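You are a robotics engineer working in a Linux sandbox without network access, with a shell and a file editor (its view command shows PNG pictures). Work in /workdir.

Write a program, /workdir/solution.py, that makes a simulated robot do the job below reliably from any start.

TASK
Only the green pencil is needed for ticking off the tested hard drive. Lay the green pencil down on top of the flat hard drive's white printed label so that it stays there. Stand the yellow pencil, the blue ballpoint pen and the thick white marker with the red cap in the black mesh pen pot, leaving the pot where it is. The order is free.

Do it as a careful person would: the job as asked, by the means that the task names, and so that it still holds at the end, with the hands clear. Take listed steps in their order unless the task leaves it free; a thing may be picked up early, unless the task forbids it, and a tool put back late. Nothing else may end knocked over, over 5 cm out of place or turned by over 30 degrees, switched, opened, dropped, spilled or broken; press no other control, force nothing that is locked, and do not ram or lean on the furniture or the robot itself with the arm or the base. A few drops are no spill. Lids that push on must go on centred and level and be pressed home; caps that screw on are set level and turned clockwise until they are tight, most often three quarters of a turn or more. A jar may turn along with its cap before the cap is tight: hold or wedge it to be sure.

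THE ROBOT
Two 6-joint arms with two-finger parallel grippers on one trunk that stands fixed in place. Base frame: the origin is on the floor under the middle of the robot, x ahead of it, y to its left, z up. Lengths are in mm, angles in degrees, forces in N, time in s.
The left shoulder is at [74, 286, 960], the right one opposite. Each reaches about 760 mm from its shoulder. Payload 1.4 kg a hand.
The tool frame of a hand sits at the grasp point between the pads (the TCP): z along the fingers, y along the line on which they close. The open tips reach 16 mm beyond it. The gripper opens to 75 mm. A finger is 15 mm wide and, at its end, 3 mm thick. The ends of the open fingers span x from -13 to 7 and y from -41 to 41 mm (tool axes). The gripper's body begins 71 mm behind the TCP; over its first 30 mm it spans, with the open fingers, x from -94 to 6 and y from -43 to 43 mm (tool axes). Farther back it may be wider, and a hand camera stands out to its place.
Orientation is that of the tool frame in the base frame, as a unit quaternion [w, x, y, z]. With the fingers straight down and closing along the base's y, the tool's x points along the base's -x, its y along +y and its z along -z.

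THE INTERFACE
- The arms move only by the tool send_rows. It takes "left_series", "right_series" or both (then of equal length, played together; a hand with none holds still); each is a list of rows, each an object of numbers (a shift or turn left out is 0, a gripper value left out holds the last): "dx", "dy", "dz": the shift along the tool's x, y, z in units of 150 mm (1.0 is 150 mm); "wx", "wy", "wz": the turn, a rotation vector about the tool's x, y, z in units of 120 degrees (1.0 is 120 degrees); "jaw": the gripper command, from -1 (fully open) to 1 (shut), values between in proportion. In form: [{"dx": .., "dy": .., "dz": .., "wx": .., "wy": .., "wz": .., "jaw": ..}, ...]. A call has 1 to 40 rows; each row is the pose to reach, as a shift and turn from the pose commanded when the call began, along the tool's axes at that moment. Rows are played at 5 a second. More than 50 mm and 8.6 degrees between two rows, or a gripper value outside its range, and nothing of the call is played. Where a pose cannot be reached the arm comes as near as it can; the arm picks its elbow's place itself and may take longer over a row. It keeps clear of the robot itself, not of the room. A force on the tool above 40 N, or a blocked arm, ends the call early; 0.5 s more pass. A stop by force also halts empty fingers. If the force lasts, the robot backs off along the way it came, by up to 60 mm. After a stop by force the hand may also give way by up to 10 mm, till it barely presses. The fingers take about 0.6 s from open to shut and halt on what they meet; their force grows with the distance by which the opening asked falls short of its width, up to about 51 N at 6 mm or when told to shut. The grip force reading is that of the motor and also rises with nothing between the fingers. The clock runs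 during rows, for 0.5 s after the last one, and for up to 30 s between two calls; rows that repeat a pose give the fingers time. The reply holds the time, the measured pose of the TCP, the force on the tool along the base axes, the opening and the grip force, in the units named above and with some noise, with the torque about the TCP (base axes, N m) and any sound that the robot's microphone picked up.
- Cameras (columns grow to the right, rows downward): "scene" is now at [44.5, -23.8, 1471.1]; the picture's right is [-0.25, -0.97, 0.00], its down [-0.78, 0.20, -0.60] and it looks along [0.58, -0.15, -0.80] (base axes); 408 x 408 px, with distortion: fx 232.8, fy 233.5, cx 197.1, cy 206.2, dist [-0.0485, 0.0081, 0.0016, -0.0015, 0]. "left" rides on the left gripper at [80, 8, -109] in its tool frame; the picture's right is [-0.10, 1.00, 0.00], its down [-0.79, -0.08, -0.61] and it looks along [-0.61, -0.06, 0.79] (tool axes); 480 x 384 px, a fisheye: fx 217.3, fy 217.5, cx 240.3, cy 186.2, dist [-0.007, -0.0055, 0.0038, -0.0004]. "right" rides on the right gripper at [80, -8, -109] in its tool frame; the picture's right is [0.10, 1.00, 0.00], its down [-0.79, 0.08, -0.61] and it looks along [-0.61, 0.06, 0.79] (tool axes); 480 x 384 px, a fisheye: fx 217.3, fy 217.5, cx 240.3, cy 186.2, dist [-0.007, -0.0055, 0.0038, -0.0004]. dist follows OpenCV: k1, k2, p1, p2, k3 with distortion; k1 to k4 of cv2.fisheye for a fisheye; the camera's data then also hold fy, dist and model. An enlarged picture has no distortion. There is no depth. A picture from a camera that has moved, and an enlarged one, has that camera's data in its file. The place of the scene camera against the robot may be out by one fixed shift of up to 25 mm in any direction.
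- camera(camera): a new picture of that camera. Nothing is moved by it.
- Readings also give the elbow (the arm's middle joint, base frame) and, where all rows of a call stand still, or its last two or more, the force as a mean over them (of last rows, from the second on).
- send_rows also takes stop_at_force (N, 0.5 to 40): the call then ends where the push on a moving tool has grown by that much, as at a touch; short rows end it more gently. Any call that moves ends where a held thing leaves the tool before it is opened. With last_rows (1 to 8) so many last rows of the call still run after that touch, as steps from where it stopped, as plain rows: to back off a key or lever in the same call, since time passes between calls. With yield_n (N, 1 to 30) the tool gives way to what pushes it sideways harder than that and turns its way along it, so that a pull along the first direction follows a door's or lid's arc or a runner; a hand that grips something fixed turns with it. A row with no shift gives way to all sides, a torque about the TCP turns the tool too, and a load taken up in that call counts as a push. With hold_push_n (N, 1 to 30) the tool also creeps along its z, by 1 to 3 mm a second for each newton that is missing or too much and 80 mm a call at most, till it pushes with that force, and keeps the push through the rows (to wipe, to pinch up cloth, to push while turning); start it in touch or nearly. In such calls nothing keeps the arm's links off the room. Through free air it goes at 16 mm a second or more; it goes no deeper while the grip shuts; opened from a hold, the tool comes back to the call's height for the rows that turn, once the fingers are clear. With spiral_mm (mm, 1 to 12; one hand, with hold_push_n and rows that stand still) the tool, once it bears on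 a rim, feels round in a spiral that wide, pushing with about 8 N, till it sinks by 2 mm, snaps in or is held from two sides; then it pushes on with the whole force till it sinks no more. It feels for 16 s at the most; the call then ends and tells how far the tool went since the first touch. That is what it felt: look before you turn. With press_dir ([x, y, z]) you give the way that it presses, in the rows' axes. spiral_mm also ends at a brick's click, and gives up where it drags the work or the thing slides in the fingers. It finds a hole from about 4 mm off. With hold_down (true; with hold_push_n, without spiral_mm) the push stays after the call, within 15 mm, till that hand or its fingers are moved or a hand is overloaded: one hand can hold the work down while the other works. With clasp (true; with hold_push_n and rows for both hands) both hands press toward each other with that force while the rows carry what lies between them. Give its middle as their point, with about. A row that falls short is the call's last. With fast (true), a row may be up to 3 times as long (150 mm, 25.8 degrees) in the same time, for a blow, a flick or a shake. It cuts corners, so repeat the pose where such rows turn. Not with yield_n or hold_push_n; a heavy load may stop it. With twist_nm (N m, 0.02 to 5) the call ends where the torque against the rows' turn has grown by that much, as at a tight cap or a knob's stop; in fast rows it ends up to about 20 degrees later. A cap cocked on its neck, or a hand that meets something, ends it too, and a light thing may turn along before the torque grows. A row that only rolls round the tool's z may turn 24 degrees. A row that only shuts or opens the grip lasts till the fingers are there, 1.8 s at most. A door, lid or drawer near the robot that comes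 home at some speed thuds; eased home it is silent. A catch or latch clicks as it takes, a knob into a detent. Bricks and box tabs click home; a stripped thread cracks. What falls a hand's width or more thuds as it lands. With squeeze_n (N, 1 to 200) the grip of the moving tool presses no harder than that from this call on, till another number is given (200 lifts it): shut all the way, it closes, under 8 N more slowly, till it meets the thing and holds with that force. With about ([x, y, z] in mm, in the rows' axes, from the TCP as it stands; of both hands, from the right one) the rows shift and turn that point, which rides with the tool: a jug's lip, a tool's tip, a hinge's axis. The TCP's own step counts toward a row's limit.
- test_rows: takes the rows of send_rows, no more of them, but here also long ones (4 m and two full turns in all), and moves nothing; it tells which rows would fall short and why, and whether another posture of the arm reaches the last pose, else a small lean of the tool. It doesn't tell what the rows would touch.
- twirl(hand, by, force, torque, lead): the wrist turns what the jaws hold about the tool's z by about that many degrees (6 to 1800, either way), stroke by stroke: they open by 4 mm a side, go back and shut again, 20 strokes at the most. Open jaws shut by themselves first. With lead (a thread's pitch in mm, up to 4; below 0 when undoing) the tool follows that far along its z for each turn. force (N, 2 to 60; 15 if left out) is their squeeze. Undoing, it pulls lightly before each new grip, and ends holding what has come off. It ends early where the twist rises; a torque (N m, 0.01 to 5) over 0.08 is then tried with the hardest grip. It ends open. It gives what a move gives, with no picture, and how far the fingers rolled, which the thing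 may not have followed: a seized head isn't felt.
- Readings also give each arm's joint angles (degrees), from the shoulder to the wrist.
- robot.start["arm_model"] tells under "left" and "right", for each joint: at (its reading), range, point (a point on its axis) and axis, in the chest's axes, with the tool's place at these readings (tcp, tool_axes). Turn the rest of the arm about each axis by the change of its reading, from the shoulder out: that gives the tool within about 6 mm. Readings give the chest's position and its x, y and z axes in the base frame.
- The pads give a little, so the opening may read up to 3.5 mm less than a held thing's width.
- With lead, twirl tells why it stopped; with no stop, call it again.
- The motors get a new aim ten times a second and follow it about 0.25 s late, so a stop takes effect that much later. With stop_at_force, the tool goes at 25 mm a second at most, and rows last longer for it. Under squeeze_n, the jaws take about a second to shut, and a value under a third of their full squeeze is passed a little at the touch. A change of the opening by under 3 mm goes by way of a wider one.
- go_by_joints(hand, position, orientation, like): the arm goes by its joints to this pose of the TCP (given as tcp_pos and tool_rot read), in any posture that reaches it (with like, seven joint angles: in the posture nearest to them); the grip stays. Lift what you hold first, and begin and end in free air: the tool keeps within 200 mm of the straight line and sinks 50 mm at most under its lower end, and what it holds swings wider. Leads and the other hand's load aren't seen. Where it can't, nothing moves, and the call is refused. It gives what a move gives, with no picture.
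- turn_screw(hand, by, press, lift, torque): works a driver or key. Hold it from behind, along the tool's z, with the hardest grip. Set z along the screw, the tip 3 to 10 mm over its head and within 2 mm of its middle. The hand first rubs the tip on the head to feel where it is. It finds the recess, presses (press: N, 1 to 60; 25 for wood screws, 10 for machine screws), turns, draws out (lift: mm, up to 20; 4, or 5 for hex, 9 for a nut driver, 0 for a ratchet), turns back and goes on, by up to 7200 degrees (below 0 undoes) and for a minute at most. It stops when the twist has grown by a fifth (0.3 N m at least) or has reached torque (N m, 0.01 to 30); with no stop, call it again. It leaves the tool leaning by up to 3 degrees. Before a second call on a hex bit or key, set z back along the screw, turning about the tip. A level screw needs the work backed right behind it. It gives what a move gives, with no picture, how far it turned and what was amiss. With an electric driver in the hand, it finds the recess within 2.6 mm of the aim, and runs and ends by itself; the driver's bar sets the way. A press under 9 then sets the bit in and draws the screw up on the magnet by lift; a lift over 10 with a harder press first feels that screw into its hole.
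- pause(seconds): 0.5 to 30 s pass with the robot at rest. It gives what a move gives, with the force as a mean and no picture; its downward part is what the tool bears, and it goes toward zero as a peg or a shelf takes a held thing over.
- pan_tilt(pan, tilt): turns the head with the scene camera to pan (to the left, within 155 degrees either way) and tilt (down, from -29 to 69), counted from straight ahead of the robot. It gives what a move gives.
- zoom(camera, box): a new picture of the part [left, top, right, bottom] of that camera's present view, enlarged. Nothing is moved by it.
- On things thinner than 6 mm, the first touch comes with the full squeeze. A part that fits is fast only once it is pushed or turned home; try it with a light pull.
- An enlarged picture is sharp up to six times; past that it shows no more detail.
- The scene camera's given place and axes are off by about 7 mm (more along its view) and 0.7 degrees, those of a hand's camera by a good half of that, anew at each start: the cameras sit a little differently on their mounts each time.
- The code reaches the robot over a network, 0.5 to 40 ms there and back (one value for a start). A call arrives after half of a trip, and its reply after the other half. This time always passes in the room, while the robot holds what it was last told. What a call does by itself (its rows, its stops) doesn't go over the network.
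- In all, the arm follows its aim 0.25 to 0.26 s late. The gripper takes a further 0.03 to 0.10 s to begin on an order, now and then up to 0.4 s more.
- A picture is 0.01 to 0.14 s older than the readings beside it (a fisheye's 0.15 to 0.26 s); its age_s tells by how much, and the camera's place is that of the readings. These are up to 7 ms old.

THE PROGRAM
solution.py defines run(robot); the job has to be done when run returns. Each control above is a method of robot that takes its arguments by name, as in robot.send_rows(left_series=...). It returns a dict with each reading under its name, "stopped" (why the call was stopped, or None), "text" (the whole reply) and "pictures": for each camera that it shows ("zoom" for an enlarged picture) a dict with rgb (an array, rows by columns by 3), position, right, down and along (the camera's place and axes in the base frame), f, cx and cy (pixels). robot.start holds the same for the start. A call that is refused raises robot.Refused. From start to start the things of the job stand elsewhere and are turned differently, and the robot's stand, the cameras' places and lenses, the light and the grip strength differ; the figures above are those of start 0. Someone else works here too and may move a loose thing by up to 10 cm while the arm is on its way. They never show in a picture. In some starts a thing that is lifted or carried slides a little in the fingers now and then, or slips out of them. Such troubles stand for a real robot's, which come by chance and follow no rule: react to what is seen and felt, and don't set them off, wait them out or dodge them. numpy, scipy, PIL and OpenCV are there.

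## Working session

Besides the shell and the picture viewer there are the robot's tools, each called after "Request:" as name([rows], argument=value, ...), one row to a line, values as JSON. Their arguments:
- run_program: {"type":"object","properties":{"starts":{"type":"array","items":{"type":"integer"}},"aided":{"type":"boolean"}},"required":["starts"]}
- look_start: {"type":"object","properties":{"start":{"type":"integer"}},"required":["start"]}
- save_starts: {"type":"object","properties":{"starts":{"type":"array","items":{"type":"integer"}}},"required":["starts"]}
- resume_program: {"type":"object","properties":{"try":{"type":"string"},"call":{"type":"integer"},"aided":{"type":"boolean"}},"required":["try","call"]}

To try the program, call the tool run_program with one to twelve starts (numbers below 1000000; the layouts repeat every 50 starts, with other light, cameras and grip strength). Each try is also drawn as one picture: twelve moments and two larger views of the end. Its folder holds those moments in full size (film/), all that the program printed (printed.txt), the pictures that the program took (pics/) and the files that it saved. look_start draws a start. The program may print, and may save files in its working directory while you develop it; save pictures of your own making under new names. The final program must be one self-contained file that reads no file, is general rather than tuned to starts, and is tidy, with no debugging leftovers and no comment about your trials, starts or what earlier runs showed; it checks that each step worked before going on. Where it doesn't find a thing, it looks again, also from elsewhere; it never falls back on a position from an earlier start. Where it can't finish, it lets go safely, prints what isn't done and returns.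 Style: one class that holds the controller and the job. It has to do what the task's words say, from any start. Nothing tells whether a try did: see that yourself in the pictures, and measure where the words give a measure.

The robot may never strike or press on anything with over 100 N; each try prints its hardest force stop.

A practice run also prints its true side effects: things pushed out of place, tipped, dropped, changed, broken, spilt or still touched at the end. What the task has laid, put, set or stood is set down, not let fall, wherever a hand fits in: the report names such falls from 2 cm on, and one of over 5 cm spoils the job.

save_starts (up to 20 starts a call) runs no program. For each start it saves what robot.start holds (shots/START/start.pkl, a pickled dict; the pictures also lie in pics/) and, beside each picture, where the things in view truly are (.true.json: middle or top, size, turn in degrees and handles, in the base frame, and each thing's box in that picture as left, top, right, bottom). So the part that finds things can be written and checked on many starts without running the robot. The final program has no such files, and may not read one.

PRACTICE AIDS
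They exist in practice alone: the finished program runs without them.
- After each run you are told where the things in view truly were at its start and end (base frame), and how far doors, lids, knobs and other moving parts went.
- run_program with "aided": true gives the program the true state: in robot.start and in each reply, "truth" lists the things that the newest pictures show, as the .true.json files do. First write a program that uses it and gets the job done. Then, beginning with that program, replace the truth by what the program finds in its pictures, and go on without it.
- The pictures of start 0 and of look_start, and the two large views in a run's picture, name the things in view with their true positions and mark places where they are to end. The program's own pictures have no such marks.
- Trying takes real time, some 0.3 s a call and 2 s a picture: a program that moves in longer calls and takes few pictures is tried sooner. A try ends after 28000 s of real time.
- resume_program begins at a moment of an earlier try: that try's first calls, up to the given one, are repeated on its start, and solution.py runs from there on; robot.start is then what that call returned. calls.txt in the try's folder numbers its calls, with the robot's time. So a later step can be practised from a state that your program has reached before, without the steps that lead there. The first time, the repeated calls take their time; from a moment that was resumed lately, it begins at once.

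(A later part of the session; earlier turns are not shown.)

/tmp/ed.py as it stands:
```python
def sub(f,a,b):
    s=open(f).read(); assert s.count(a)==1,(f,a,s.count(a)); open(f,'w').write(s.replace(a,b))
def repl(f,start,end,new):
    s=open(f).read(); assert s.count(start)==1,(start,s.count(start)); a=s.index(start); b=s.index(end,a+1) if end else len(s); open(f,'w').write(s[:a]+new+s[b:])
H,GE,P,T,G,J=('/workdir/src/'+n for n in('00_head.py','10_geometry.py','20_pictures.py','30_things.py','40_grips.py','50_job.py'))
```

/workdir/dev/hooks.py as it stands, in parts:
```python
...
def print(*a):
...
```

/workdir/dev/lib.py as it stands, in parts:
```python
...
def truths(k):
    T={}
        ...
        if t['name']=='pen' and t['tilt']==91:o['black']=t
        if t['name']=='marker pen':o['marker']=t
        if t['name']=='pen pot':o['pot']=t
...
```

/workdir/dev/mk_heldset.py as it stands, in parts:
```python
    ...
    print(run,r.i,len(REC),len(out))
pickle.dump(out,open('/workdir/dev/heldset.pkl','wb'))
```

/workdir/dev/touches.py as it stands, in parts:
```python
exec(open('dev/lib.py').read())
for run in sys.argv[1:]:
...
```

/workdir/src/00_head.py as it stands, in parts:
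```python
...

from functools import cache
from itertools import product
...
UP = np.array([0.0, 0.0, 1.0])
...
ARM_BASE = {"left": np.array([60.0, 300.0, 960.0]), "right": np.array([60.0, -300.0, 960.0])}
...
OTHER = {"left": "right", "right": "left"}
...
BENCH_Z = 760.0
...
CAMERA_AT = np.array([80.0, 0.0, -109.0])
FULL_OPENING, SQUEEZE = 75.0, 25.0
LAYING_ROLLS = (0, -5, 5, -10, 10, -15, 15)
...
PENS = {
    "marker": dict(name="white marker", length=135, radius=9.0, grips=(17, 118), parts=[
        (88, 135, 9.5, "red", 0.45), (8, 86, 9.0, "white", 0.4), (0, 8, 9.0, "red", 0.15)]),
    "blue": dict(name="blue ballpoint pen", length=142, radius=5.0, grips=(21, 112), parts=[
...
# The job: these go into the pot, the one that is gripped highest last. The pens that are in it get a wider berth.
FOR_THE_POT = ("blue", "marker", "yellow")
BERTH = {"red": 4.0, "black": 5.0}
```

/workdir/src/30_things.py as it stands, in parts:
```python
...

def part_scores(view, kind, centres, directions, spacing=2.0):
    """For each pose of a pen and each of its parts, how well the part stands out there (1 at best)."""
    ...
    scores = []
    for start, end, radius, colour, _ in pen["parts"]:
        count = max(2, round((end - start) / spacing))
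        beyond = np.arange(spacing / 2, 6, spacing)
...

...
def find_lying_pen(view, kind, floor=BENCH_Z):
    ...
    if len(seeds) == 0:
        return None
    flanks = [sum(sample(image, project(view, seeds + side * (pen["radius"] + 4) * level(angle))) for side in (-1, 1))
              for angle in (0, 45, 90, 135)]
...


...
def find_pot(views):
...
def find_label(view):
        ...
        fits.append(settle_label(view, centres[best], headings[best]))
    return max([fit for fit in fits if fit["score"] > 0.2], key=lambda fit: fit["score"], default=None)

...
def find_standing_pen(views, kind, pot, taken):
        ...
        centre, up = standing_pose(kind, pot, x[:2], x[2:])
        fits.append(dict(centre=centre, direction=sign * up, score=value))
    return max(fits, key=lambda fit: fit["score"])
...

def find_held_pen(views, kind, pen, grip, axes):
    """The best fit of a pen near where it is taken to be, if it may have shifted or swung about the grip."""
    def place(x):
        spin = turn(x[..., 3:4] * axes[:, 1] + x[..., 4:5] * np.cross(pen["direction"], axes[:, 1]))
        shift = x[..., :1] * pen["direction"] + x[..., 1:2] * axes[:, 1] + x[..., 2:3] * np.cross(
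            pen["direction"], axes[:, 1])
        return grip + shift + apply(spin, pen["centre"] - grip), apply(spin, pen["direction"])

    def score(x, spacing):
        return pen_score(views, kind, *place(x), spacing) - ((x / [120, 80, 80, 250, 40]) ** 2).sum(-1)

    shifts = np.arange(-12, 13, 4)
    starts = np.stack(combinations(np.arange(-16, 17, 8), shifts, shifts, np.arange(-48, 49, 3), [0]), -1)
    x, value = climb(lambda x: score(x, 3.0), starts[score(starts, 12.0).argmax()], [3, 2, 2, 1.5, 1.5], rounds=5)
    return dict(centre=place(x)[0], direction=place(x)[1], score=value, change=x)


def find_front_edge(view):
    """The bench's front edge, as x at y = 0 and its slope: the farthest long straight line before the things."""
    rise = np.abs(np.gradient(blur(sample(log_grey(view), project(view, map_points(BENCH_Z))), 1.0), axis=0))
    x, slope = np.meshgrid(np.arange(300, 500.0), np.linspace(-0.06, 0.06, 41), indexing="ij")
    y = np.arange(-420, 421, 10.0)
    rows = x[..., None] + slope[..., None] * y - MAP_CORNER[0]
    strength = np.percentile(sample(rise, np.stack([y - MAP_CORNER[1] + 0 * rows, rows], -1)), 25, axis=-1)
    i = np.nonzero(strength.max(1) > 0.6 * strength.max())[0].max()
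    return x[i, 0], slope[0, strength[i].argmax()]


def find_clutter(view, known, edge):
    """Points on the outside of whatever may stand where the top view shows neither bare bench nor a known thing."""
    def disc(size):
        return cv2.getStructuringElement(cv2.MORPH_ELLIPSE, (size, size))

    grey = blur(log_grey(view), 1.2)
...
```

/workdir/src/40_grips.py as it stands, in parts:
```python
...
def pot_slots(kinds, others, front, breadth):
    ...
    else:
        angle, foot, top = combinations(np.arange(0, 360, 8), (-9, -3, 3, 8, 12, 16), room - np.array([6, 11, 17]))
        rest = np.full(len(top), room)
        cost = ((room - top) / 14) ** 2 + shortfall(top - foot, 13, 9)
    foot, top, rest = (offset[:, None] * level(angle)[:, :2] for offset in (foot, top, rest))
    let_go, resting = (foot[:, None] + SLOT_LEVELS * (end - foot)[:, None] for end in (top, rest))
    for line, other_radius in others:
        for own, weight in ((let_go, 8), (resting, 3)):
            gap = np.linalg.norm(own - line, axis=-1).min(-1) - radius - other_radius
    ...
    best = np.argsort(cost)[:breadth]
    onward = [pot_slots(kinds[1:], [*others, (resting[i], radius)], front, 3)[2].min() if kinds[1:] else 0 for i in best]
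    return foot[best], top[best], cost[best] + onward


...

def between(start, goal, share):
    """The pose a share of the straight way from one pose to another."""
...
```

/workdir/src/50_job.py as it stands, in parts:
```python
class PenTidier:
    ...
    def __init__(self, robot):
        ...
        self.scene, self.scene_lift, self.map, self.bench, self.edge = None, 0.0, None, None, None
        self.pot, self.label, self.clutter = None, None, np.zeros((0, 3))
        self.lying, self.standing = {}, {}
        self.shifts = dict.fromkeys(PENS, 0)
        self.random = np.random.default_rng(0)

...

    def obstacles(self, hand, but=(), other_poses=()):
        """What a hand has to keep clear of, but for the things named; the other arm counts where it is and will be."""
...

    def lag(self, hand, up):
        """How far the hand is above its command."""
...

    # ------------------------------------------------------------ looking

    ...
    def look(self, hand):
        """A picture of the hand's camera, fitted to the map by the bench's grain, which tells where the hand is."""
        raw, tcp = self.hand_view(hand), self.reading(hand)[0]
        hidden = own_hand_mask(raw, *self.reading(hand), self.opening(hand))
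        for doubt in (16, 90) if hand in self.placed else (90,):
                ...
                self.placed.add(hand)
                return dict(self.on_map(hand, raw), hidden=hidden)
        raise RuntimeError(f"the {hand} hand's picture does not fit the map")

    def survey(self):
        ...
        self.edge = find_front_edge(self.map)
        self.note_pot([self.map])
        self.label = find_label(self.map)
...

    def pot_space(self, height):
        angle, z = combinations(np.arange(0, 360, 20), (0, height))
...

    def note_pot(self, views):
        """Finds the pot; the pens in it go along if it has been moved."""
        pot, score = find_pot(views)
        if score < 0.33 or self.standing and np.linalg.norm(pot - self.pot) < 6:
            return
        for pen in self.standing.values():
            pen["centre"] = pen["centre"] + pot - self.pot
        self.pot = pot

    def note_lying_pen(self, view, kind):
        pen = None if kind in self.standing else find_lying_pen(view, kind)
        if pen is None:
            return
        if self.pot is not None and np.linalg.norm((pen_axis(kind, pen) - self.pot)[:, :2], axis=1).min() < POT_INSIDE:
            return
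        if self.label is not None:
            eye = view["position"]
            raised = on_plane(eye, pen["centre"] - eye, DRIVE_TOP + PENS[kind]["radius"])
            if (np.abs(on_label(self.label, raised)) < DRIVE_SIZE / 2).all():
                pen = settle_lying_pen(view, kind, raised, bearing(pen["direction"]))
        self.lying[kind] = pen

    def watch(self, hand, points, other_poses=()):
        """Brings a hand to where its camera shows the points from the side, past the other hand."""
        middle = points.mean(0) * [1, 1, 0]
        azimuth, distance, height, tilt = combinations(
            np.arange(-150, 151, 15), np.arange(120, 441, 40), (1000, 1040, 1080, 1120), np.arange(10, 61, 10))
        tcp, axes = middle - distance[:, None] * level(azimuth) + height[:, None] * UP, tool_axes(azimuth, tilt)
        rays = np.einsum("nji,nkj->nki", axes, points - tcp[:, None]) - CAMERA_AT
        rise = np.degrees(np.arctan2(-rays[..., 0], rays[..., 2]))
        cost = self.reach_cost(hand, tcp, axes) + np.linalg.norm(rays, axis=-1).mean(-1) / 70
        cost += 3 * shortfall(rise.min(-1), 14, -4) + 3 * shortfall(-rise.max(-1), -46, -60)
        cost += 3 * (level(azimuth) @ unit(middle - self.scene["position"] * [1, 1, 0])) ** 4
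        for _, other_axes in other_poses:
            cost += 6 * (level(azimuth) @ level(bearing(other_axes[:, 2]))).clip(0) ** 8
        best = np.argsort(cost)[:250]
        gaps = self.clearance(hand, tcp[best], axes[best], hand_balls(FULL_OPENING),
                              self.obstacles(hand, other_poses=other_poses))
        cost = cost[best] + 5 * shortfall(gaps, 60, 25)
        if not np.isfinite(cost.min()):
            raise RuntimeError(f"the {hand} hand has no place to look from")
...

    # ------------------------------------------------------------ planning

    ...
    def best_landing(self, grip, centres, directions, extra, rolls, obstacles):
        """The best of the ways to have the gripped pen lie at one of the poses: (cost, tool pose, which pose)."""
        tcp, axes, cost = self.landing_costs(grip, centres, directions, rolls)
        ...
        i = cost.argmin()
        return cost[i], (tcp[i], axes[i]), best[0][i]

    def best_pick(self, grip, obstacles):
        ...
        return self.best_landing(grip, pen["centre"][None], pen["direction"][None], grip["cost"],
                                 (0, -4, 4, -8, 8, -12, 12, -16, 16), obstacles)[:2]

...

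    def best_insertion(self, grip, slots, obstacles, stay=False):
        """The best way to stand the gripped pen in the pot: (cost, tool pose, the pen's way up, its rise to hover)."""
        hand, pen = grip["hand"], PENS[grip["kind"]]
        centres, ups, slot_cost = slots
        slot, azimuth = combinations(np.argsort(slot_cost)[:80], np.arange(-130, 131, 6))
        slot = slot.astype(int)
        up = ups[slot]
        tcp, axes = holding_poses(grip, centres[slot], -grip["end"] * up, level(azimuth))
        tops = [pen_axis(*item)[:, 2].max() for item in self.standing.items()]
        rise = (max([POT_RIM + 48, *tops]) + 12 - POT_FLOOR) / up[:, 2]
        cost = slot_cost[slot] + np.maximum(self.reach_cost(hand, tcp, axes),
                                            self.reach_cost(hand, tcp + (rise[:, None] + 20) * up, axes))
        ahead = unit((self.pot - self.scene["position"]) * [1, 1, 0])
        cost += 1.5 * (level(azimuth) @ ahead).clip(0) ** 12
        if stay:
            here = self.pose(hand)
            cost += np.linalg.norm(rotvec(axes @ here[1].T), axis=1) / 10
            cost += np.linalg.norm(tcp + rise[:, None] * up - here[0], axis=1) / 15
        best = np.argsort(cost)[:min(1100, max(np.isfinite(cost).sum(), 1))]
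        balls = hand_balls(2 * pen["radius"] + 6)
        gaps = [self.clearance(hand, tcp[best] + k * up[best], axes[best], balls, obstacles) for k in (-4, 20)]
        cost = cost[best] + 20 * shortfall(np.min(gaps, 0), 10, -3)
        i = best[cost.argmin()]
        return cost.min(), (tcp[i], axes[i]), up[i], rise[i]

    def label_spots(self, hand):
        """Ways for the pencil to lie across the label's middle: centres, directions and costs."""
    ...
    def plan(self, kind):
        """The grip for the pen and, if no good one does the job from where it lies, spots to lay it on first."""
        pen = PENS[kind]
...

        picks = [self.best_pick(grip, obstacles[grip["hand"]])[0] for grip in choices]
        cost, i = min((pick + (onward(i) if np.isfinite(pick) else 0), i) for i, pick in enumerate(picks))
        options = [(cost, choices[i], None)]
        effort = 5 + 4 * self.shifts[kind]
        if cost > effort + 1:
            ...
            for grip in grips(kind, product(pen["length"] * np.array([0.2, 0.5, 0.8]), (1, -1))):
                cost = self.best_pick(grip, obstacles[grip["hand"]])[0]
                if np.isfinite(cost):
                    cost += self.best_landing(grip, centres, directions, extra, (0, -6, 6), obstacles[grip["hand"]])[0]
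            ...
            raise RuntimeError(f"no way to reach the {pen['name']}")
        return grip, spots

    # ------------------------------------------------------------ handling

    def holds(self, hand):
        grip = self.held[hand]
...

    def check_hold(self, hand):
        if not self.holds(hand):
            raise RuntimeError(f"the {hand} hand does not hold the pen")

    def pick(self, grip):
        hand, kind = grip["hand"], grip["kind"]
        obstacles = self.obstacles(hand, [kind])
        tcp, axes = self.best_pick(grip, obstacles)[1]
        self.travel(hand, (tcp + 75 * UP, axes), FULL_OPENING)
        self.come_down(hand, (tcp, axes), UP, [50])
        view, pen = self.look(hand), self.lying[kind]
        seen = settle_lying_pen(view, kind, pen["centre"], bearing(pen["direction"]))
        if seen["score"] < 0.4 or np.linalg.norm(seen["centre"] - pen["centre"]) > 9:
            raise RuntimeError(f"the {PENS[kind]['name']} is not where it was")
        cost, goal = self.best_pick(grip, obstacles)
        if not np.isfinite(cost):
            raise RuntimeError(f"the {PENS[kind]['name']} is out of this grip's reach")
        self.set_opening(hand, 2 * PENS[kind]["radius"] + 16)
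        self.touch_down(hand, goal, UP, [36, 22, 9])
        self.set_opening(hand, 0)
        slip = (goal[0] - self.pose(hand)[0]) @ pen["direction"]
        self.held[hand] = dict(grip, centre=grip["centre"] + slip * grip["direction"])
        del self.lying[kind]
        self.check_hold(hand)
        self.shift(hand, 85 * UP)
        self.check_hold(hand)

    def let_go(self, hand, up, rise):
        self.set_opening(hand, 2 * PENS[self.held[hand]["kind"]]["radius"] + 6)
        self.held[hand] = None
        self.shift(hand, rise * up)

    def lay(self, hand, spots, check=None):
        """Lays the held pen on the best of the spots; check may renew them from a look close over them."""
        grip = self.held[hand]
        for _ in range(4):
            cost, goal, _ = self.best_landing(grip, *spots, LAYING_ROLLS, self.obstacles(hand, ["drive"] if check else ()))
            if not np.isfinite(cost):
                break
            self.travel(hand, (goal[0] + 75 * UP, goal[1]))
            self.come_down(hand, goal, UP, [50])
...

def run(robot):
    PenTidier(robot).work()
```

```bash
cd /workdir && cat > /tmp/e1.py <<'EOF'
exec(open('/tmp/ed.py').read())
sub(T,'''def part_scores(view, kind, centres, directions, spacing=2.0):''','''def part_scores(view, kind, centres, directions, spacing=2.0, parts=None):''')
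sub(T,'''in pen["parts"]:
        count''','''in parts or pen["parts"]:
        count''')
repl(T,'def find_held_pen','def find_front_edge','''def find_held_pen(views, kind, pen, grip, axes):
    """The best fit of a pen near where it is taken to be, if it may have shifted or swung about the grip; None unless
    it shows there from two sides. Its outline counts too, as its colours fade against a light background."""
    across = np.cross(pen["direction"], axes[:, 1])
    outline = [(12, PENS[kind]["length"] - 16, PENS[kind]["radius"], "outline", 1.0)]

    def place(x):
        spin = turn(x[..., 3:4] * axes[:, 1] + x[..., 4:5] * across)
        shift = x[..., :3] @ np.stack([pen["direction"], axes[:, 1], across])
        return grip + shift + apply(spin, pen["centre"] - grip), apply(spin, pen["direction"])

    def shown(x, spacing):
        return np.array([0.65 * pen_score([view], kind, *place(x), spacing)
                         + 0.35 * part_scores(view, kind, *place(x), spacing, outline)[..., 0] for view in views])

    def score(x, spacing):
        return shown(x, spacing).mean(0) - ((x / [150, 130, 130, 300, 40]) ** 2).sum(-1)

    shifts = np.arange(-28, 29, 4)
    starts = np.stack(combinations([0], shifts, shifts, np.arange(-48, 49, 4), [-4, 0, 4]), -1)
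    scores, fits = score(starts, 14.0), []
    for _ in range(3):
        start = starts[scores.argmax()]
        scores[np.abs(starts - start).max(1) < 9] = -1
        fits.append(climb(lambda x: score(x, 4.0), start, [6, 2, 2, 1.5, 1.5], rounds=5))
    x, value = max(fits, key=lambda fit: fit[1])
    sides = level(bearing(np.array([view["position"] for view in views]) - grip))[shown(x, 4.0) > 0.3]
    if np.abs(np.cross(sides[:, None], sides)).max(initial=0) < 0.4:
        return None
    return dict(centre=place(x)[0], direction=place(x)[1], score=value)


''')
EOF
python3 /tmp/e1.py; cat > dev/t_held.py <<'EOF'
exec(open('dev/lib.py').read())
src=open('src/30_things.py').read(); a=src.index('def find_held_pen'); b=src.index('def find_front_edge')
exec(src[a:b].replace('        return None\n','        print("  NONE",end="")\n').replace('score=value)','score=value,x=x,shown=shown(x,4.0),col=[pen_score([v],kind,*place(x)) for v in views])'))
NAME = dict(marker='marker pen', blue='pen', yellow='pencil')
for d in pickle.load(open('dev/heldset.pkl','rb')):
    t0=time.time(); r=find_held_pen(d['views'],d['kind'],d['pen'],d['grip'],d['axes']); dt=time.time()-t0
    pot=[t for t in d['truth'] if t['name']=='pen pot'][-1]; off=np.array(pot['centre'])-d['pot']-49*UP
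    T=[t for t in d['truth'] if t['name']==NAME[d['kind']] and t['centre'][2]>900]
    e=lambda r:(r['centre']+off-T[-1]['centre']) if T else None
    print(d['run'][9:],d['i'],d['kind'],'x',r['x'],'shown',(r['shown']*100).round(),'col',(np.array(r['col'])*100).round(),'err',e(r),'old',e(d['res']),f'{dt:.1f}s')
EOF
python3 dev/t_held.py
```

```text
1 48 blue x [-14.4   4.3 -20.    1.    1.8] shown [71. 71.] col [73. 72.] err [-1.4  4.   1.9] old [-1.6  2.9 -1.1] 0.4s
1 52 blue x [-0.8  1.3 -0.5  0.5  1.2] shown [74. 66.] col [78. 58.] err [-2.1  2.2 -1.6] old [-2.   2.1 -0.9] 0.4s
  NONE1 142 marker x [12.9  9.6 12.  -1.2  3.3] shown [18. 55.] col [-2. 43.] err [ 0.7 10.9  6.3] old [-1.   5.4  5.2] 0.4s
  NONE1 190 marker x [12.5  7.8 12.5 -0.6 -0.9] shown [26. 56.] col [14. 44.] err [-1.2  6.1  4.6] old [-4.9  6.5 -3. ] 0.4s
1 194 marker x [-3.1 -0.4  9.7  4.5  1.6] shown [43. 53.] col [33. 35.] err [-2.1  3.3  0.8] old [-1.3  3.6  3.1] 0.4s
1 198 marker x [ 6.   5.7 -3.  -1.5 -2.5] shown [32. 53.] col [24. 29.] err [-0.5  6.6 -3.4] old [-1.4 -9.6  4.9] 0.4s
  NONE1 202 marker x [ 3.6  8.3 -9.5 -1.9  1.3] shown [24. 57.] col [12. 37.] err [-2.1  5.5  0.3] old [-2.2 -9.7  4.2] 0.4s
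1 254 yellow x [ -8.7  -9.1 -16.2  -2.   -3.3] shown [55. 65.] col [47. 66.] err [-1.7  0.8  1.9] old [-2.1  0.   2.1] 0.5s
1 258 yellow x [-1.6 -0.7  0.8 -0.5 -0.9] shown [61. 73.] col [59. 74.] err [-1.5  0.6  1.1] old [-0.5 -0.9  1.3] 0.5s
  NONE3 91 blue x [  5.5 -11.8  15.4  -2.7  -4.4] shown [22. 57.] col [ 4. 50.] err [ 4.6 -8.8 -5.9] old [-6.6  8.2  3.7] 0.4s
3 145 marker x [-9.7 -2.4  1.6  1.5  1. ] shown [69. 77.] col [62. 68.] err [-0.9 -0.9 -4.2] old [-1.3 -2.1 -2.5] 0.4s
3 200 yellow x [12.  -3.4 -4.3 -2.2  0.5] shown [48. 64.] col [43. 67.] err [-3.  -2.  -1.7] old [-1.4 -2.1 -2.3] 0.5s
8 46 blue x [-1.4 -4.2  7.7  0.7 -4.6] shown [74. 85.] col [71. 89.] err [ 0.1 -0.3 -0.7] old [ 0.1 -0.2 -0.7] 0.4s
  NONE8 100 marker x [ 5.5 -1.3 10.9  3.1 -0.6] shown [13. 49.] col [ 1. 52.] err [ 3.8  0.2 -3.9] old [ 2.6 -6.8 -1.8] 0.4s
8 158 yellow x [10.4 -5.2 -4.   0.3 -0.8] shown [74. 78.] col [70. 82.] err [-0.  -0.4 -6.8] old [ 0.9 -0.4 -5. ] 0.6s
8 162 yellow x [ 1.4 -1.7 -0.3  0.   0. ] shown [74. 70.] col [71. 69.] err [-0.5 -1.2 -5.6] old [ 0.2 -1.3 -4.7] 0.5s
8 166 yellow x [ 2.2  1.4 -0.4 -0.  -0.4] shown [74. 71.] col [70. 69.] err [-0.3 -1.2 -7.6] old [ 0.2 -0.9 -6.9] 0.5s
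8 170 yellow x [-2.2  0.8  0.4  0.2  0.1] shown [67. 74.] col [65. 75.] err [ 0.7 -1.8 -4.3] old [ 0.8 -1.5 -4.4] 0.5s
8 174 yellow x [-1.7 -0.3 -0.2  0.2  0.2] shown [68. 78.] col [66. 82.] err [ 0.7 -1.2 -3.5] old [ 0.8 -0.8 -4.4] 0.5s
21 45 blue x [-4.3  7.  -1.5 -1.  -0.1] shown [66. 56.] col [67. 46.] err [-0.4  1.2 -1.1] old [-4.  -0.1  1.3] 0.4s
21 100 blue x [-5.1  8.   5.6 -1.2  0.5] shown [56. 53.] col [59. 45.] err [0.8 0.9 0.8] old [ 1.5  0.3 -2.7] 0.5s
21 155 marker x [15.8 15.3  0.2  0.8 -0.3] shown [69. 72.] col [59. 64.] err [-3.4  0.9  1.7] old [-4.5 -1.1  2.2] 0.4s
21 159 marker x [ 0.7  1.1 -1.3  0.7  0.7] shown [68. 75.] col [58. 68.] err [-3.1  1.4  3.3] old [-4.1 -0.8  1.9] 0.4s
21 214 yellow x [20.7 20.5 12.5 -0.6 -2. ] shown [75. 72.] col [77. 72.] err [ 0.3  2.3 -1.9] old [-14.6   3.6  11.5] 0.5s
21 218 yellow x [12.  13.2  7.5 -0.7  0.4] shown [76. 62.] col [77. 65.] err [ 0.1  2.4 -1. ] old [ 0.7  3.1 -1.5] 0.5s
21 222 yellow x [-1.3  0.7  0.7  0.   0. ] shown [77. 61.] col [78. 71.] err [ 1.1  3.  -0.8] old [ 0.8  1.7 -2.8] 0.6s
```

```bash
cd /workdir && cp -r src src_v2 && cat > /tmp/e2.py <<'EOF'
exec(open('/tmp/ed.py').read())
sub(T,'[shown(x, 4.0) > 0.3]','[shown(x, 4.0) > 0.42]')
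sub(T,'if fit["score"] > 0.2], key','if fit["score"] > 0.4], key')
sub(G,'''        angle, foot, top = combinations(np.arange(0, 360, 8), (-9, -3, 3, 8, 12, 16), room - np.array([6, 11, 17]))
        rest = np.full(len(top), room)
        cost = ((room - top) / 14) ** 2 + shortfall(top - foot, 13, 9)
''','''        angle, foot, top = combinations(np.arange(0, 360, 6), (9, 12, 15, 18), room - np.array([6, 9, 12]))
        rest = np.full(len(top), room)
        cost = ((room - top) / 12) ** 2 + shortfall(top - foot, 12, 7.5) + 2 * shortfall(foot, 16, 8)
''')
sub(G,'''    let_go, resting = (foot[:, None] + SLOT_LEVELS * (end - foot)[:, None] for end in (top, rest))
    for line, other_radius in others:
        for own, weight in ((let_go, 8), (resting, 3)):''','''    way_in, let_go, resting = (foot[:, None] + SLOT_LEVELS * (end - foot)[:, None] for end in (foot, top, rest))
    for line, other_radius in others:
        for own, weight in ((way_in, 4), (let_go, 4), (resting, 3)):''')
sub(G,'''    onward = [pot_slots(kinds[1:], [*others, (resting[i], radius)], front, 3)[2].min() if kinds[1:] else 0 for i in best]
    return foot[best], top[best], cost[best] + onward
''','''    if kinds[1:]:
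        cost[best] += [pot_slots(kinds[1:], [*others, (resting[i], radius)], front, 3)[2].min() for i in best]
    return foot[best], top[best], cost[best]
''')
sub(G,'''def between(''','''def screened(eyes, points, centres, radii):
    """For each eye, the share of the points that balls hide from it."""
    rays, offsets = points - eyes[..., None, :], centres - eyes[..., None, :]
    along = (unit(rays) @ np.swapaxes(offsets, -1, -2)).clip(0)
    in_line = (offsets ** 2).sum(-1)[..., None, :] - along ** 2 < radii ** 2
    return (in_line & (along < np.linalg.norm(rays, axis=-1, keepdims=True))).any(-1).mean(-1)


def between(''')

repl(J,'        self.lying, self.standing = {}, {}','        self.random =','''        self.lying, self.standing, self.pot_checked = {}, {}, False
        self.tries, self.grips_tried = Counter(), Counter()
''')
sub(H,'from functools import cache','from collections import Counter\nfrom contextlib import suppress\nfrom functools import cache')
sub(J,'''    def obstacles(self, hand,''','''    def present_body(self, hand):
        return self.body(hand, *self.pose(hand), hand_balls(self.opening(hand)))

    def obstacles(self, hand,''')
repl(J,'    def lag(self','    # ------------------------------------------------------------ looking','''    def come_down(self, hand, goal, heights):
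        """Goes to the given heights over a pose in turn."""
        for height in heights:
            self.slide(hand, (goal[0] + height * UP, goal[1]))
            if self.reading(hand)[0][2] - self.aim[hand][0][2] > 17:
                raise RuntimeError(f"something is in the way of the {hand} hand")

    def touch_down(self, hand, goal, heights):
        """Comes down, at last in small steps, till the hand stalls for longer than friction makes it; then eases off.
        A stall high over the goal has to last longer."""
        self.come_down(hand, goal, heights)
        height, missed = self.pose(hand)[0][2] - goal[0][2], 0.0
        while missed < 4 + np.clip(height - 5, 0, 5):
            if height < -20:
                raise RuntimeError(f"the {hand} hand met nothing to set down on")
            self.shift(hand, -2.5 * UP)
            before, height = height, self.pose(hand)[0][2] - goal[0][2]
            missed = missed + 2.5 - (before - height) if before - height < 0.9 else 0.0
        self.shift(hand, (missed - 1) * UP)

''')
sub(J,'''                return dict(self.on_map(hand, raw), hidden=hidden)
''','''                return self.on_map(hand, raw)
''')
sub(J,'''        raw, tcp = self.hand_view(hand), self.reading(hand)[0]
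''','''        raw = self.hand_view(hand)
''')
repl(J,'''        self.note_pot([self.map])''','    def pot_space','''        self.pot_seen = self.note_pot([self.map])
        self.label, self.lying = None, {}
        self.note_things(self.map)

    def missing(self):
        """The names of the things that are still needed but not found."""
        at_hand = [*self.lying, *self.standing, *(grip["kind"] for grip in self.held.values() if grip)]
        return ([kind for kind in JOB if kind not in at_hand] + ["pot"] * (not self.pot_seen)
                + ["label"] * (self.label is None))

    def note_things(self, view):
        """Seeks the label and the lying pens in a view, as far as they are not found yet."""
        self.label = self.label or find_label(view)
        for kind in JOB:
            if kind in self.missing() or kind in self.standing:
                self.note_lying_pen(view, kind)
        self.clutter = find_clutter(self.map, self.outlines(), self.edge)

    def outlines(self):
        """For each known thing, points that span it."""
        outlines = [np.concatenate([pen_axis(kind, pen, 40) + PENS[kind]["radius"] * level(angle)
                                    for angle in range(0, 360, 45)])
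                    for kind, pen in {**self.lying, **self.standing}.items()]
        if self.pot is not None:
            outlines.append(self.pot_space(146))
        if self.label is not None:
            outlines.append(np.concatenate([drive_points(self.label, z) for z in (BENCH_Z, DRIVE_TOP)]))
        return outlines

''')
repl(J,'    def note_pot(self','    # ------------------------------------------------------------ planning','''    def note_pot(self, views):
        """Whether the views show the pot. If it has been moved, the pens in it go along and have to be checked."""
        pot, score = find_pot(views)
        if score > 0.33 and (self.pot is None or np.linalg.norm(pot - self.pot) > 7):
            for pen in self.standing.values():
                pen["centre"] = pen["centre"] + pot - self.pot
            self.pot, self.pot_checked = pot, False
        return score > 0.33

    def from_pot(self, kind, pen):
        return np.inf if self.pot is None else np.linalg.norm((pen_axis(kind, pen) - self.pot)[:, :2], axis=1).min()

    def note_lying_pen(self, view, kind):
        """Seeks a lying pen. One that stands in the pot looks much like one that lies right behind it."""
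        pen = find_lying_pen(view, kind)
        if pen is None or self.from_pot(kind, pen) < (2 * POT_OUTSIDE if kind in self.standing else POT_INSIDE):
            return
        if self.label is not None:
            eye = view["position"]
            raised = on_plane(eye, pen["centre"] - eye, DRIVE_TOP + PENS[kind]["radius"])
            if (np.abs(on_label(self.label, raised)) < DRIVE_SIZE / 2).all():
                pen = settle_lying_pen(view, kind, raised, bearing(pen["direction"]))
        self.standing.pop(kind, None)
        self.lying[kind] = pen

    def watch(self, hand, points, eyes, other_poses=()):
        """Brings a hand to where its camera shows the points past the other arm, from another side than the eyes."""
        middle = points.mean(0) * [1, 1, 0]
        azimuth, distance, height, tilt = combinations(
            np.arange(-150, 151, 10), np.arange(120, 441, 40), (1000, 1040, 1080, 1120), np.arange(10, 61, 10))
        tcp, axes = middle - distance[:, None] * level(azimuth) + height[:, None] * UP, tool_axes(azimuth, tilt)
        rays = np.einsum("nji,nkj->nki", axes, points - tcp[:, None]) - CAMERA_AT
        rise = np.degrees(np.arctan2(-rays[..., 0], rays[..., 2]))
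        cost = self.reach_cost(hand, tcp, axes) + np.linalg.norm(rays, axis=-1).mean(-1) / 70
        cost += 3 * shortfall(rise.min(-1), 12, -6) + 3 * shortfall(-rise.max(-1), -46, -60)
        cost += self.random.uniform(0, 0.6, len(cost))
        for eye in eyes:
            cost += 5 * (level(azimuth) @ level(bearing(middle - eye))) ** 6
        best = np.argsort(cost)[:700]
        tcp, axes, cost = tcp[best], axes[best], cost[best]
        gaps = self.clearance(hand, tcp, axes, hand_balls(FULL_OPENING), self.obstacles(hand, (), other_poses))
        cost += 5 * shortfall(gaps, 60, 25)
        cost += 20 * screened(tcp + axes @ CAMERA_AT, points, *self.present_body(OTHER[hand]))
        if not np.isfinite(cost.min()):
            raise RuntimeError(f"the {hand} hand has no place to look from")
        self.travel(hand, (tcp[cost.argmin()], axes[cost.argmin()]), FULL_OPENING)
        return self.look(hand)

    def close_views(self, hands, points, other_poses=()):
        """Enlarged views of the points from the scene camera, unless an arm hides them, and from the hands in turn."""
        views = []
        if sum(screened(self.scene["position"], points, *self.present_body(hand)) for hand in OTHER) < 0.3:
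            views.append(self.scene_view(zoom_box(self.scene, points)))
        for hand in hands:
            view = self.watch(hand, points, [view["position"] for view in views], other_poses)
            views.append(self.on_map(hand, self.hand_view(hand, zoom_box(view, points))))
        return views

    def free_hands(self):
        return [hand for hand in OTHER if self.held[hand] is None]

    def check_pot(self):
        """Finds which pens stand in the pot, and how. The black one hardly shows among the others: it is kept."""
        views = self.close_views((self.free_hands() * 2)[:2], self.pot_space(175))
        kinds = [kind for kind in FOR_THE_POT if kind in self.standing or kind in self.missing()
                 or kind in self.lying and self.from_pot(kind, self.lying[kind]) < 2 * POT_OUTSIDE]
        for kind in ["red", *kinds]:
            self.standing.pop(kind, None)
            pen = find_standing_pen(views, kind, self.pot, self.standing)
            if pen["score"] > 0.33:
                self.standing[kind] = pen
                self.lying.pop(kind, None)
        if "black" not in self.standing:
            self.standing["black"] = find_leaning_pen(views, "black", self.pot, self.standing)
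        self.pot_checked = True

    def search(self):
        """Looks over the bench with the hands' cameras for what the scene camera does not show."""
        for hand, y in product(self.free_hands(), (380, 200, 20)):
            if self.missing():
                middle = np.array([self.edge[0] + 170, y * np.sign(ARM_BASE[hand][1]), BENCH_Z])
                with suppress(RuntimeError):
                    self.park(OTHER[hand])
                    view = self.watch(hand, middle + 80 * level(np.arange(0, 360, 90)), [self.scene["position"]])
                    self.pot_seen = self.pot_seen or self.note_pot([view])
                    self.note_things(view)

''')
sub(J,'''        self.pot, self.label, self.clutter = None, None, np.zeros((0, 3))
        self.lying, self.standing, self.pot_checked = {}, {}, False
''','''        self.pot, self.pot_seen, self.pot_checked = None, False, False
        self.label, self.lying, self.standing, self.clutter = None, {}, {}, np.zeros((0, 3))
''')
sub(H,'''FOR_THE_POT = ("blue", "marker", "yellow")
''','''FOR_THE_POT = ("blue", "marker", "yellow")
JOB = (*FOR_THE_POT, "green")
''')
repl(J,'    def best_insertion','    def label_spots','''    def best_insertion(self, grip, slots, obstacles, stay=False):
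        """The best way to lower the gripped pen into the pot: (cost, tool pose, the height to hover over it)."""
        hand = grip["hand"]
        centres, ups, slot_cost = slots
        slot, azimuth = combinations(np.argsort(slot_cost)[:80], np.arange(-130, 131, 6))
        slot = slot.astype(int)
        tcp, axes = holding_poses(grip, centres[slot], -grip["end"] * ups[slot], level(azimuth))
        rise = max([POT_RIM + 48, *(pen_axis(*item)[:, 2].max() for item in self.standing.items())]) + 18 - POT_FLOOR
        cost = slot_cost[slot] + np.maximum(self.reach_cost(hand, tcp, axes),
                                            self.reach_cost(hand, tcp + (rise + 25) * UP, axes))
        cost += (level(azimuth) @ level(bearing(self.pot - self.scene["position"]))).clip(0) ** 12
        if stay:
            here = self.pose(hand)
            cost += np.linalg.norm(rotvec(axes @ here[1].T), axis=1) / 10
            cost += np.linalg.norm((tcp - here[0])[:, :2], axis=1) / 15
        best = np.argsort(cost)[:min(1100, max(np.isfinite(cost).sum(), 1))]
        balls = hand_balls(2 * PENS[grip["kind"]]["radius"] + 6)
        gaps = [self.clearance(hand, tcp[best] + k * UP, axes[best], balls, obstacles) for k in (-4, 20)]
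        cost = cost[best] + 20 * shortfall(np.min(gaps, 0), 10, -3)
        i = best[cost.argmin()]
        return cost.min(), (tcp[i], axes[i]), rise

''')
sub(J,'''        """The grip for the pen and, if no good one does the job from where it lies, spots to lay it on first."""''','''        """The grip for the pen; if no good one does the job from where it lies, with spots to lay it on first."""''')
sub(J,'''        picks = [self.best_pick(grip, obstacles[grip["hand"]])[0] for grip in choices]
''','''        def pick_cost(grip):
            return self.best_pick(grip, obstacles[grip["hand"]])[0] + self.grips_tried[kind, grip["hand"], grip["end"]]

        picks = [pick_cost(grip) for grip in choices]
''')
sub(J,'effort = 5 + 4 * self.shifts[kind]','effort = 5 + 4 * self.tries[kind]')
sub(J,'''                cost = self.best_pick(grip, obstacles[grip["hand"]])[0]
                if np''','''                cost = pick_cost(grip)
                if np''')
sub(J,'''        return grip, spots

''','''        return dict(grip, spots=spots, tries=0)

''')
repl(J,'    def holds(self','def run(robot)','''    def check_hold(self, hand):
        if self.opening(hand) < 2:
            raise RuntimeError(f"the {hand} hand has lost the pen")

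    def pick(self, grip):
        hand, kind = grip["hand"], grip["kind"]
        name, thickness = PENS[kind]["name"], 2 * PENS[kind]["radius"]
        obstacles = self.obstacles(hand, [kind])
        tcp, axes = self.best_pick(grip, obstacles)[1]
        self.travel(hand, (tcp + 75 * UP, axes), FULL_OPENING)
        self.come_down(hand, (tcp, axes), [50])
        view, pen = self.look(hand), self.lying[kind]
        seen = settle_lying_pen(view, kind, pen["centre"], bearing(pen["direction"]))
        astray = np.linalg.norm(pen_axis(kind, seen) - pen_axis(kind, pen), axis=1).max()
        if seen["score"] < 0.4 or astray > 18:
            raise RuntimeError(f"the {name} is not where it was")
        pen = self.lying[kind] = seen if astray > 7 else pen
        cost, goal = self.best_pick(grip, obstacles)
        if not np.isfinite(cost):
            raise RuntimeError(f"the {name} is out of this grip's reach")
        self.set_opening(hand, thickness + 16)
        self.touch_down(hand, goal, [36, 22, 9])
        self.set_opening(hand, 0)
        if not -4.5 < self.opening(hand) - thickness < 5:
            self.set_opening(hand, thickness + 16)
            raise RuntimeError(f"the {hand} hand has missed the {name}")
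        slip = (goal[0] - self.pose(hand)[0]) @ pen["direction"]
        self.held[hand] = dict(grip, centre=grip["centre"] + slip * grip["direction"])
        del self.lying[kind]
        self.shift(hand, 85 * UP)
        self.check_hold(hand)

    def let_go(self, hand, slack, rise):
        self.check_hold(hand)
        self.set_opening(hand, 2 * (PENS[self.held[hand]["kind"]]["radius"] + slack))
        self.held[hand] = None
        self.shift(hand, rise * UP)

    def lay(self, hand, spots, onto_label=False):
        """Lays the held pen on the best of the spots."""
        grip = self.held[hand]
        cost, goal = self.best_landing(grip, *spots, LAYING_ROLLS, self.obstacles(hand, ["drive"] * onto_label))
        if not np.isfinite(cost):
            raise RuntimeError(f"no place to lay the {PENS[grip['kind']]['name']}")
        self.travel(hand, (goal[0] + 75 * UP, goal[1]))
        self.come_down(hand, goal, [50])
        if onto_label:
            seen = settle_label(self.look(hand), self.label["centre"], self.label["heading"])
            if seen["score"] < 0.25 or np.linalg.norm(seen["centre"] - self.label["centre"]) > 7:
                raise RuntimeError("the label is not where it was")
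        else:
            with suppress(RuntimeError):
                self.look(hand)
        self.touch_down(hand, goal, [36, 24, 12])
        self.let_go(hand, 4, 85)

    def held_pen(self, hand):
        grip, (tcp, axes) = self.held[hand], self.pose(hand)
        return dict(centre=tcp + axes @ grip["centre"], direction=axes @ grip["direction"])

    def check_held_pen(self, hand, goal):
        """Corrects the hand's place and the pen's place in it by what the other cameras show, if they show it."""
        grip, (tcp, axes), pen = self.held[hand], self.pose(hand), self.held_pen(hand)
        points = np.concatenate([self.pot_space(0)[::6], pen_axis(grip["kind"], pen, 9)])
        views = self.close_views([OTHER[hand]] * 2, points, [goal])
        self.check_hold(hand)
        if not (self.note_pot(views) and self.pot_checked):
            raise RuntimeError("the pot is not where it was")
        point = tcp + axes @ grip["point"]
        pen = find_held_pen(views, grip["kind"], pen, point, axes)
        if pen is None:
            return False
        aside = pen["centre"] - point - (pen["centre"] - point) @ pen["direction"] * pen["direction"]
        self.error[hand] = self.error[hand][0] + aside, self.error[hand][1]
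        grip.update(centre=axes.T @ (pen["centre"] - tcp - aside), direction=axes.T @ pen["direction"])
        return True

    def insert(self, hand):
        """Stands the held pen in the pot, once the other hand has seen it close over its place there."""
        grip, seen = self.held[hand], False
        kind, slots = grip["kind"], self.slots_for(grip["kind"])
        for attempt in range(6):
            cost, goal, rise = self.best_insertion(grip, slots, self.obstacles(hand), stay=attempt > 0)
            if not np.isfinite(cost):
                break
            tcp, axes = self.pose(hand)
            aside, turned = np.linalg.norm((goal[0] - tcp)[:2]), np.linalg.norm(rotvec(goal[1] @ axes.T))
            if seen and aside < 20 and turned < 9:
                self.come_down(hand, goal, [rise + 14, rise])
                self.lower_into_pot(hand, goal, rise)
                return
            self.travel(hand, (goal[0] + (rise + 25) * UP, goal[1]))
            self.come_down(hand, goal, [rise + 10 * (attempt == 0)])
            seen = self.check_held_pen(hand, goal)
        raise RuntimeError(f"no way to stand the {PENS[kind]['name']} in the pot")

    def lower_into_pot(self, hand, goal, rise):
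        kind, self.pot_checked = self.held[hand]["kind"], False
        self.touch_down(hand, goal, np.linspace(rise - 14, 11, 9))
        if self.pose(hand)[0][2] - goal[0][2] > 12:
            raise RuntimeError(f"the {PENS[kind]['name']} does not go down to the pot's floor")
        room = self.clearance(hand, *self.pose(hand), hand_balls(2 * PENS[kind]["radius"]), self.obstacles(hand))
        self.standing[kind] = self.held_pen(hand)
        self.let_go(hand, np.clip(room - 8, 3, 8), 90)

    # ------------------------------------------------------------ the job

    def undone(self):
        kinds = [kind for kind in FOR_THE_POT if kind not in self.standing]
        pencil = self.lying.get("green")
        if not (pencil and self.label) or (np.abs(on_label(self.label, pencil["centre"])) > LABEL_SIZE / 2 - 12).any():
            kinds.append("green")
        return kinds

    def take_stock(self):
        """Finds out where everything is now."""
        self.survey()
        if self.pot_seen and (not self.pot_checked or set(self.missing()) & set(FOR_THE_POT)):
            self.check_pot()
        self.search()
        if self.pot_seen and not self.pot_checked:
            self.check_pot()
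        for hand in OTHER:
            self.park(hand)

    def place_missing(self, kind):
        return ("label" if kind == "green" else "pot") in self.missing()

    def deliver(self, hand):
        """Takes the held pen to its place, or lays it on the bench to be gripped anew."""
        grip = self.held[hand]
        kind, grip["tries"] = grip["kind"], grip["tries"] + 1
        if grip["tries"] > 2 or self.place_missing(kind):
            self.lay(hand, self.free_spots(hand, kind))
        elif grip["spots"] is not None:
            self.lay(hand, grip["spots"])
        elif kind == "green":
            self.lay(hand, self.label_spots(hand), onto_label=True)
        else:
            self.insert(hand)

    def step(self):
        """Does the next thing; False if there is nothing left to try."""
        self.take_stock()
        if not any(self.held.values()):
            kinds = [kind for kind in self.undone() if self.tries[kind] < 6]
            if not kinds:
                return False
            kind = min(kinds, key=lambda kind: self.tries[kind] // 3)
            try:
                if kind in self.missing() or self.place_missing(kind):
                    self.tries[kind] += 2
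                    raise RuntimeError("not in sight: " + ", ".join(self.missing()))
                grip = self.plan(kind)
            finally:
                self.tries[kind] += 1
            self.grips_tried[kind, grip["hand"], grip["end"]] += 1
            self.pick(grip)
        self.deliver(next(hand for hand in OTHER if self.held[hand]))
        return True

    def recover(self):
        """Takes the hands straight up, and sets their commands to where they are."""
        for hand in OTHER:
            if self.held[hand] is not None and self.opening(hand) < 2:
                self.held[hand], self.pot_checked = None, False
            tcp = self.pose(hand)[0]
            over_pot = self.pot is not None and np.linalg.norm((tcp - self.pot)[:2]) < 2 * POT_OUTSIDE
            self.shift(hand, max((1090 if over_pot else 860) - tcp[2], 0) * UP)
            self.aim[hand] = self.reading(hand)
            self.now = self.robot.go_by_joints(hand=hand, position=self.now[hand + "_tcp_pos"],
                                               orientation=self.now[hand + "_tool_rot"],
                                               like=self.now[hand + "_joint angles"])

    def work(self):
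        troubles = (RuntimeError, self.robot.Refused)
        for _ in range(24):
            try:
                if not self.step():
                    break
            except troubles as trouble:
                print("Trying again:", trouble)
                with suppress(*troubles):
                    self.recover()
        for hand in OTHER:
            with suppress(*troubles):
                if self.held[hand] is not None:
                    self.lay(hand, self.free_spots(hand, self.held[hand]["kind"]))
                self.park(hand)
        print("Not done: " + ", ".join(PENS[kind]["name"] for kind in self.undone()) if self.undone() else "Done.")


''')
sub(J,'''(cost, tool pose, which pose)."""''','''(cost, tool pose)."""''')
sub(J,'''        return cost[i], (tcp[i], axes[i]), best[0][i]''','''        return cost[i], (tcp[i], axes[i])''')
sub(J,'''(0, -4, 4, -8, 8, -12, 12, -16, 16), obstacles)[:2]''','''(0, -4, 4, -8, 8, -12, 12, -16, 16), obstacles)''')
EOF
python3 /tmp/e2.py; python3 - <<'EOF'
import pickle
s,R=pickle.load(open('/workdir/runs/010_start8/rec.pkl','rb'))
print([k for k in s]); print([k for k in R[1][2]]); print(s['left_joint angles'] if 'left_joint angles' in s else None)
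EOF
grep -n go_by_joints dev/*.py | head -5; cat dev/t_plan.py
```

```text
['stopped', 'text', 't', 'left_tcp_pos', 'left_tool_rot', 'left_force', 'left_wrist_torque', 'left_gripper_width', 'left_grip_force', 'left_joint angles', 'left_elbow', 'right_tcp_pos', 'right_tool_rot', 'right_force', 'right_wrist_torque', 'right_gripper_width', 'right_grip_force', 'right_joint angles', 'right_elbow', 'chest position', 'chest axes', 'head pan, tilt', 'truth', 'pictures', 'arm_model']
['stopped', 'text', 't', 'left_tcp_pos', 'left_tool_rot', 'left_force', 'left_wrist_torque', 'left_gripper_width', 'left_grip_force', 'left_joint angles', 'left_elbow', 'right_tcp_pos', 'right_tool_rot', 'right_force', 'right_wrist_torque', 'right_gripper_width', 'right_grip_force', 'right_joint angles', 'right_elbow', "left joints allow a turn about the tool's z of", 'chest position', 'chest axes', 'head pan, tilt', 'truth', 'pictures']
[31.8, 17.0, 0.0, 81.6, 81.3, 89.5, 31.7]
dev/exp2.py:6:        b.now=robot.go_by_joints(hand=h,position=[470,s*450,1170],orientation=quat(pose(s*15,100)))
dev/exp3.py:7:        x,y,z,w=Rotation.from_matrix(R).as_quat(); S['r']=robot.go_by_joints(hand=h,position=list(map(float,p)),orientation=[w,x,y,z]); S['aim']=(np.array(p,float),R)
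exec(open('dev/lib.py').read())
def make(s):
    r=pickle.load(open(f'shots/{s}/start.pkl','rb'))
    import json
    T=truths({i:dict(truth=(lambda j: j if isinstance(j,list) else j.get('things',j.get('truth')))(json.load(open(f)))) for i,f in enumerate(glob.glob(f'shots/{s}/pics/*.true.json'))})
    class R: start=r
    j=PenTidier(R()); j.now=dict(r)
    for h,sg in(('left',1),('right',-1)):
        x,y,z,w=Rotation.from_matrix(tool_axes(np.array(15*sg),np.array(100))).as_quat(); j.now[h+'_tcp_pos']=[470,450*sg,1170]; j.now[h+'_tool_rot']=[w,x,y,z]; j.aim[h]=j.reading(h)
    j.scene=dict(position=np.array([45,0,1470.])); j.map=1
    j.pot=np.array(T['pot']['centre'])*[1,1,0]+760*UP
    j.lying={k:dict(centre=np.array(T[k]['centre']),direction=level(np.array(T[k]['yaw']))) for k in('marker','blue','yellow','green')}
    for k in('red','black'):
        c=np.array(T[k]['centre']); j.standing[k]=dict(centre=c,direction=-unit(UP+0.12*unit((c-j.pot)*[1,1,0])))
    j.label=dict(centre=np.array(T['drive']['centre'])*[1,1,0]+DRIVE_TOP*UP,heading=T['drive']['yaw'])
    e=min(p['centre'][0] for p in j.lying.values()); j.edge=(340+50*((e-360)//50 if e<460 else 2),0.)
    return j
if __name__=='__main__':
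  for s in map(int,sys.argv[1:]):
    j=make(s); o=[]; t0=time.time()
    for kind in('blue','marker','yellow','green'):
        txt=kind[0]+':'
        for it in range(3):
            try: g,spots=j.plan(kind)
            except RuntimeError as e: txt+=' FAIL'; break
            h=g['hand']; ob=j.obstacles(h,[kind]); pc,pp=j.best_pick(g,ob); al=np.degrees(np.arcsin(g['direction'][2]*g['end']))
            txt+=f" {h[0]}{g['end']:+d} a{al:.0f} p{pc:.1f}"
            if spots is not None:
                c,pose,i=j.best_landing(g,*spots,LAYING_ROLLS,ob); j.lying[kind]=dict(centre=spots[0][i],direction=spots[1][i]); j.shifts[kind]+=1; txt+=' >>'; continue
            if kind=='green': txt+=f" l{j.best_landing(g,*j.label_spots(h),LAYING_ROLLS,j.obstacles(h,[kind,'drive']))[0]:.1f}"; break
            c,(p,R),up,rise=j.best_insertion(g,j.slots_for(kind),ob); gap=j.clearance(h,p,R,hand_balls(2*PENS[kind]['radius']+6),ob)
            txt+=f" i{c:.1f} gap{gap:.0f} az{bearing(R[:,2]):.0f}"
            sg=distance_to([(cKDTree(pen_axis(k,q,1)),PENS[k]['radius']) for k,q in j.standing.items()],pen_axis(kind,dict(centre=p+R@g['centre'],direction=up))[2:]).min()-PENS[kind]['radius']; txt+=f" s{sg:.0f} l{np.degrees(np.arccos(up[2])):.0f}"
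            cen=p+R@g['centre']; foot=cen-up*PENS[kind]['length']/2; out=unit(up*[1,1,0]); top=j.pot+98*UP+out*(37-PENS[kind]['radius']); u=unit(top-foot) if kind!='marker' else UP
            j.standing[kind]=dict(centre=foot+u*PENS[kind]['length']/2,direction=u); del j.lying[kind]; break
        o.append(txt)
    print(s,' | '.join(o),round(time.time()-t0),flush=True)
```

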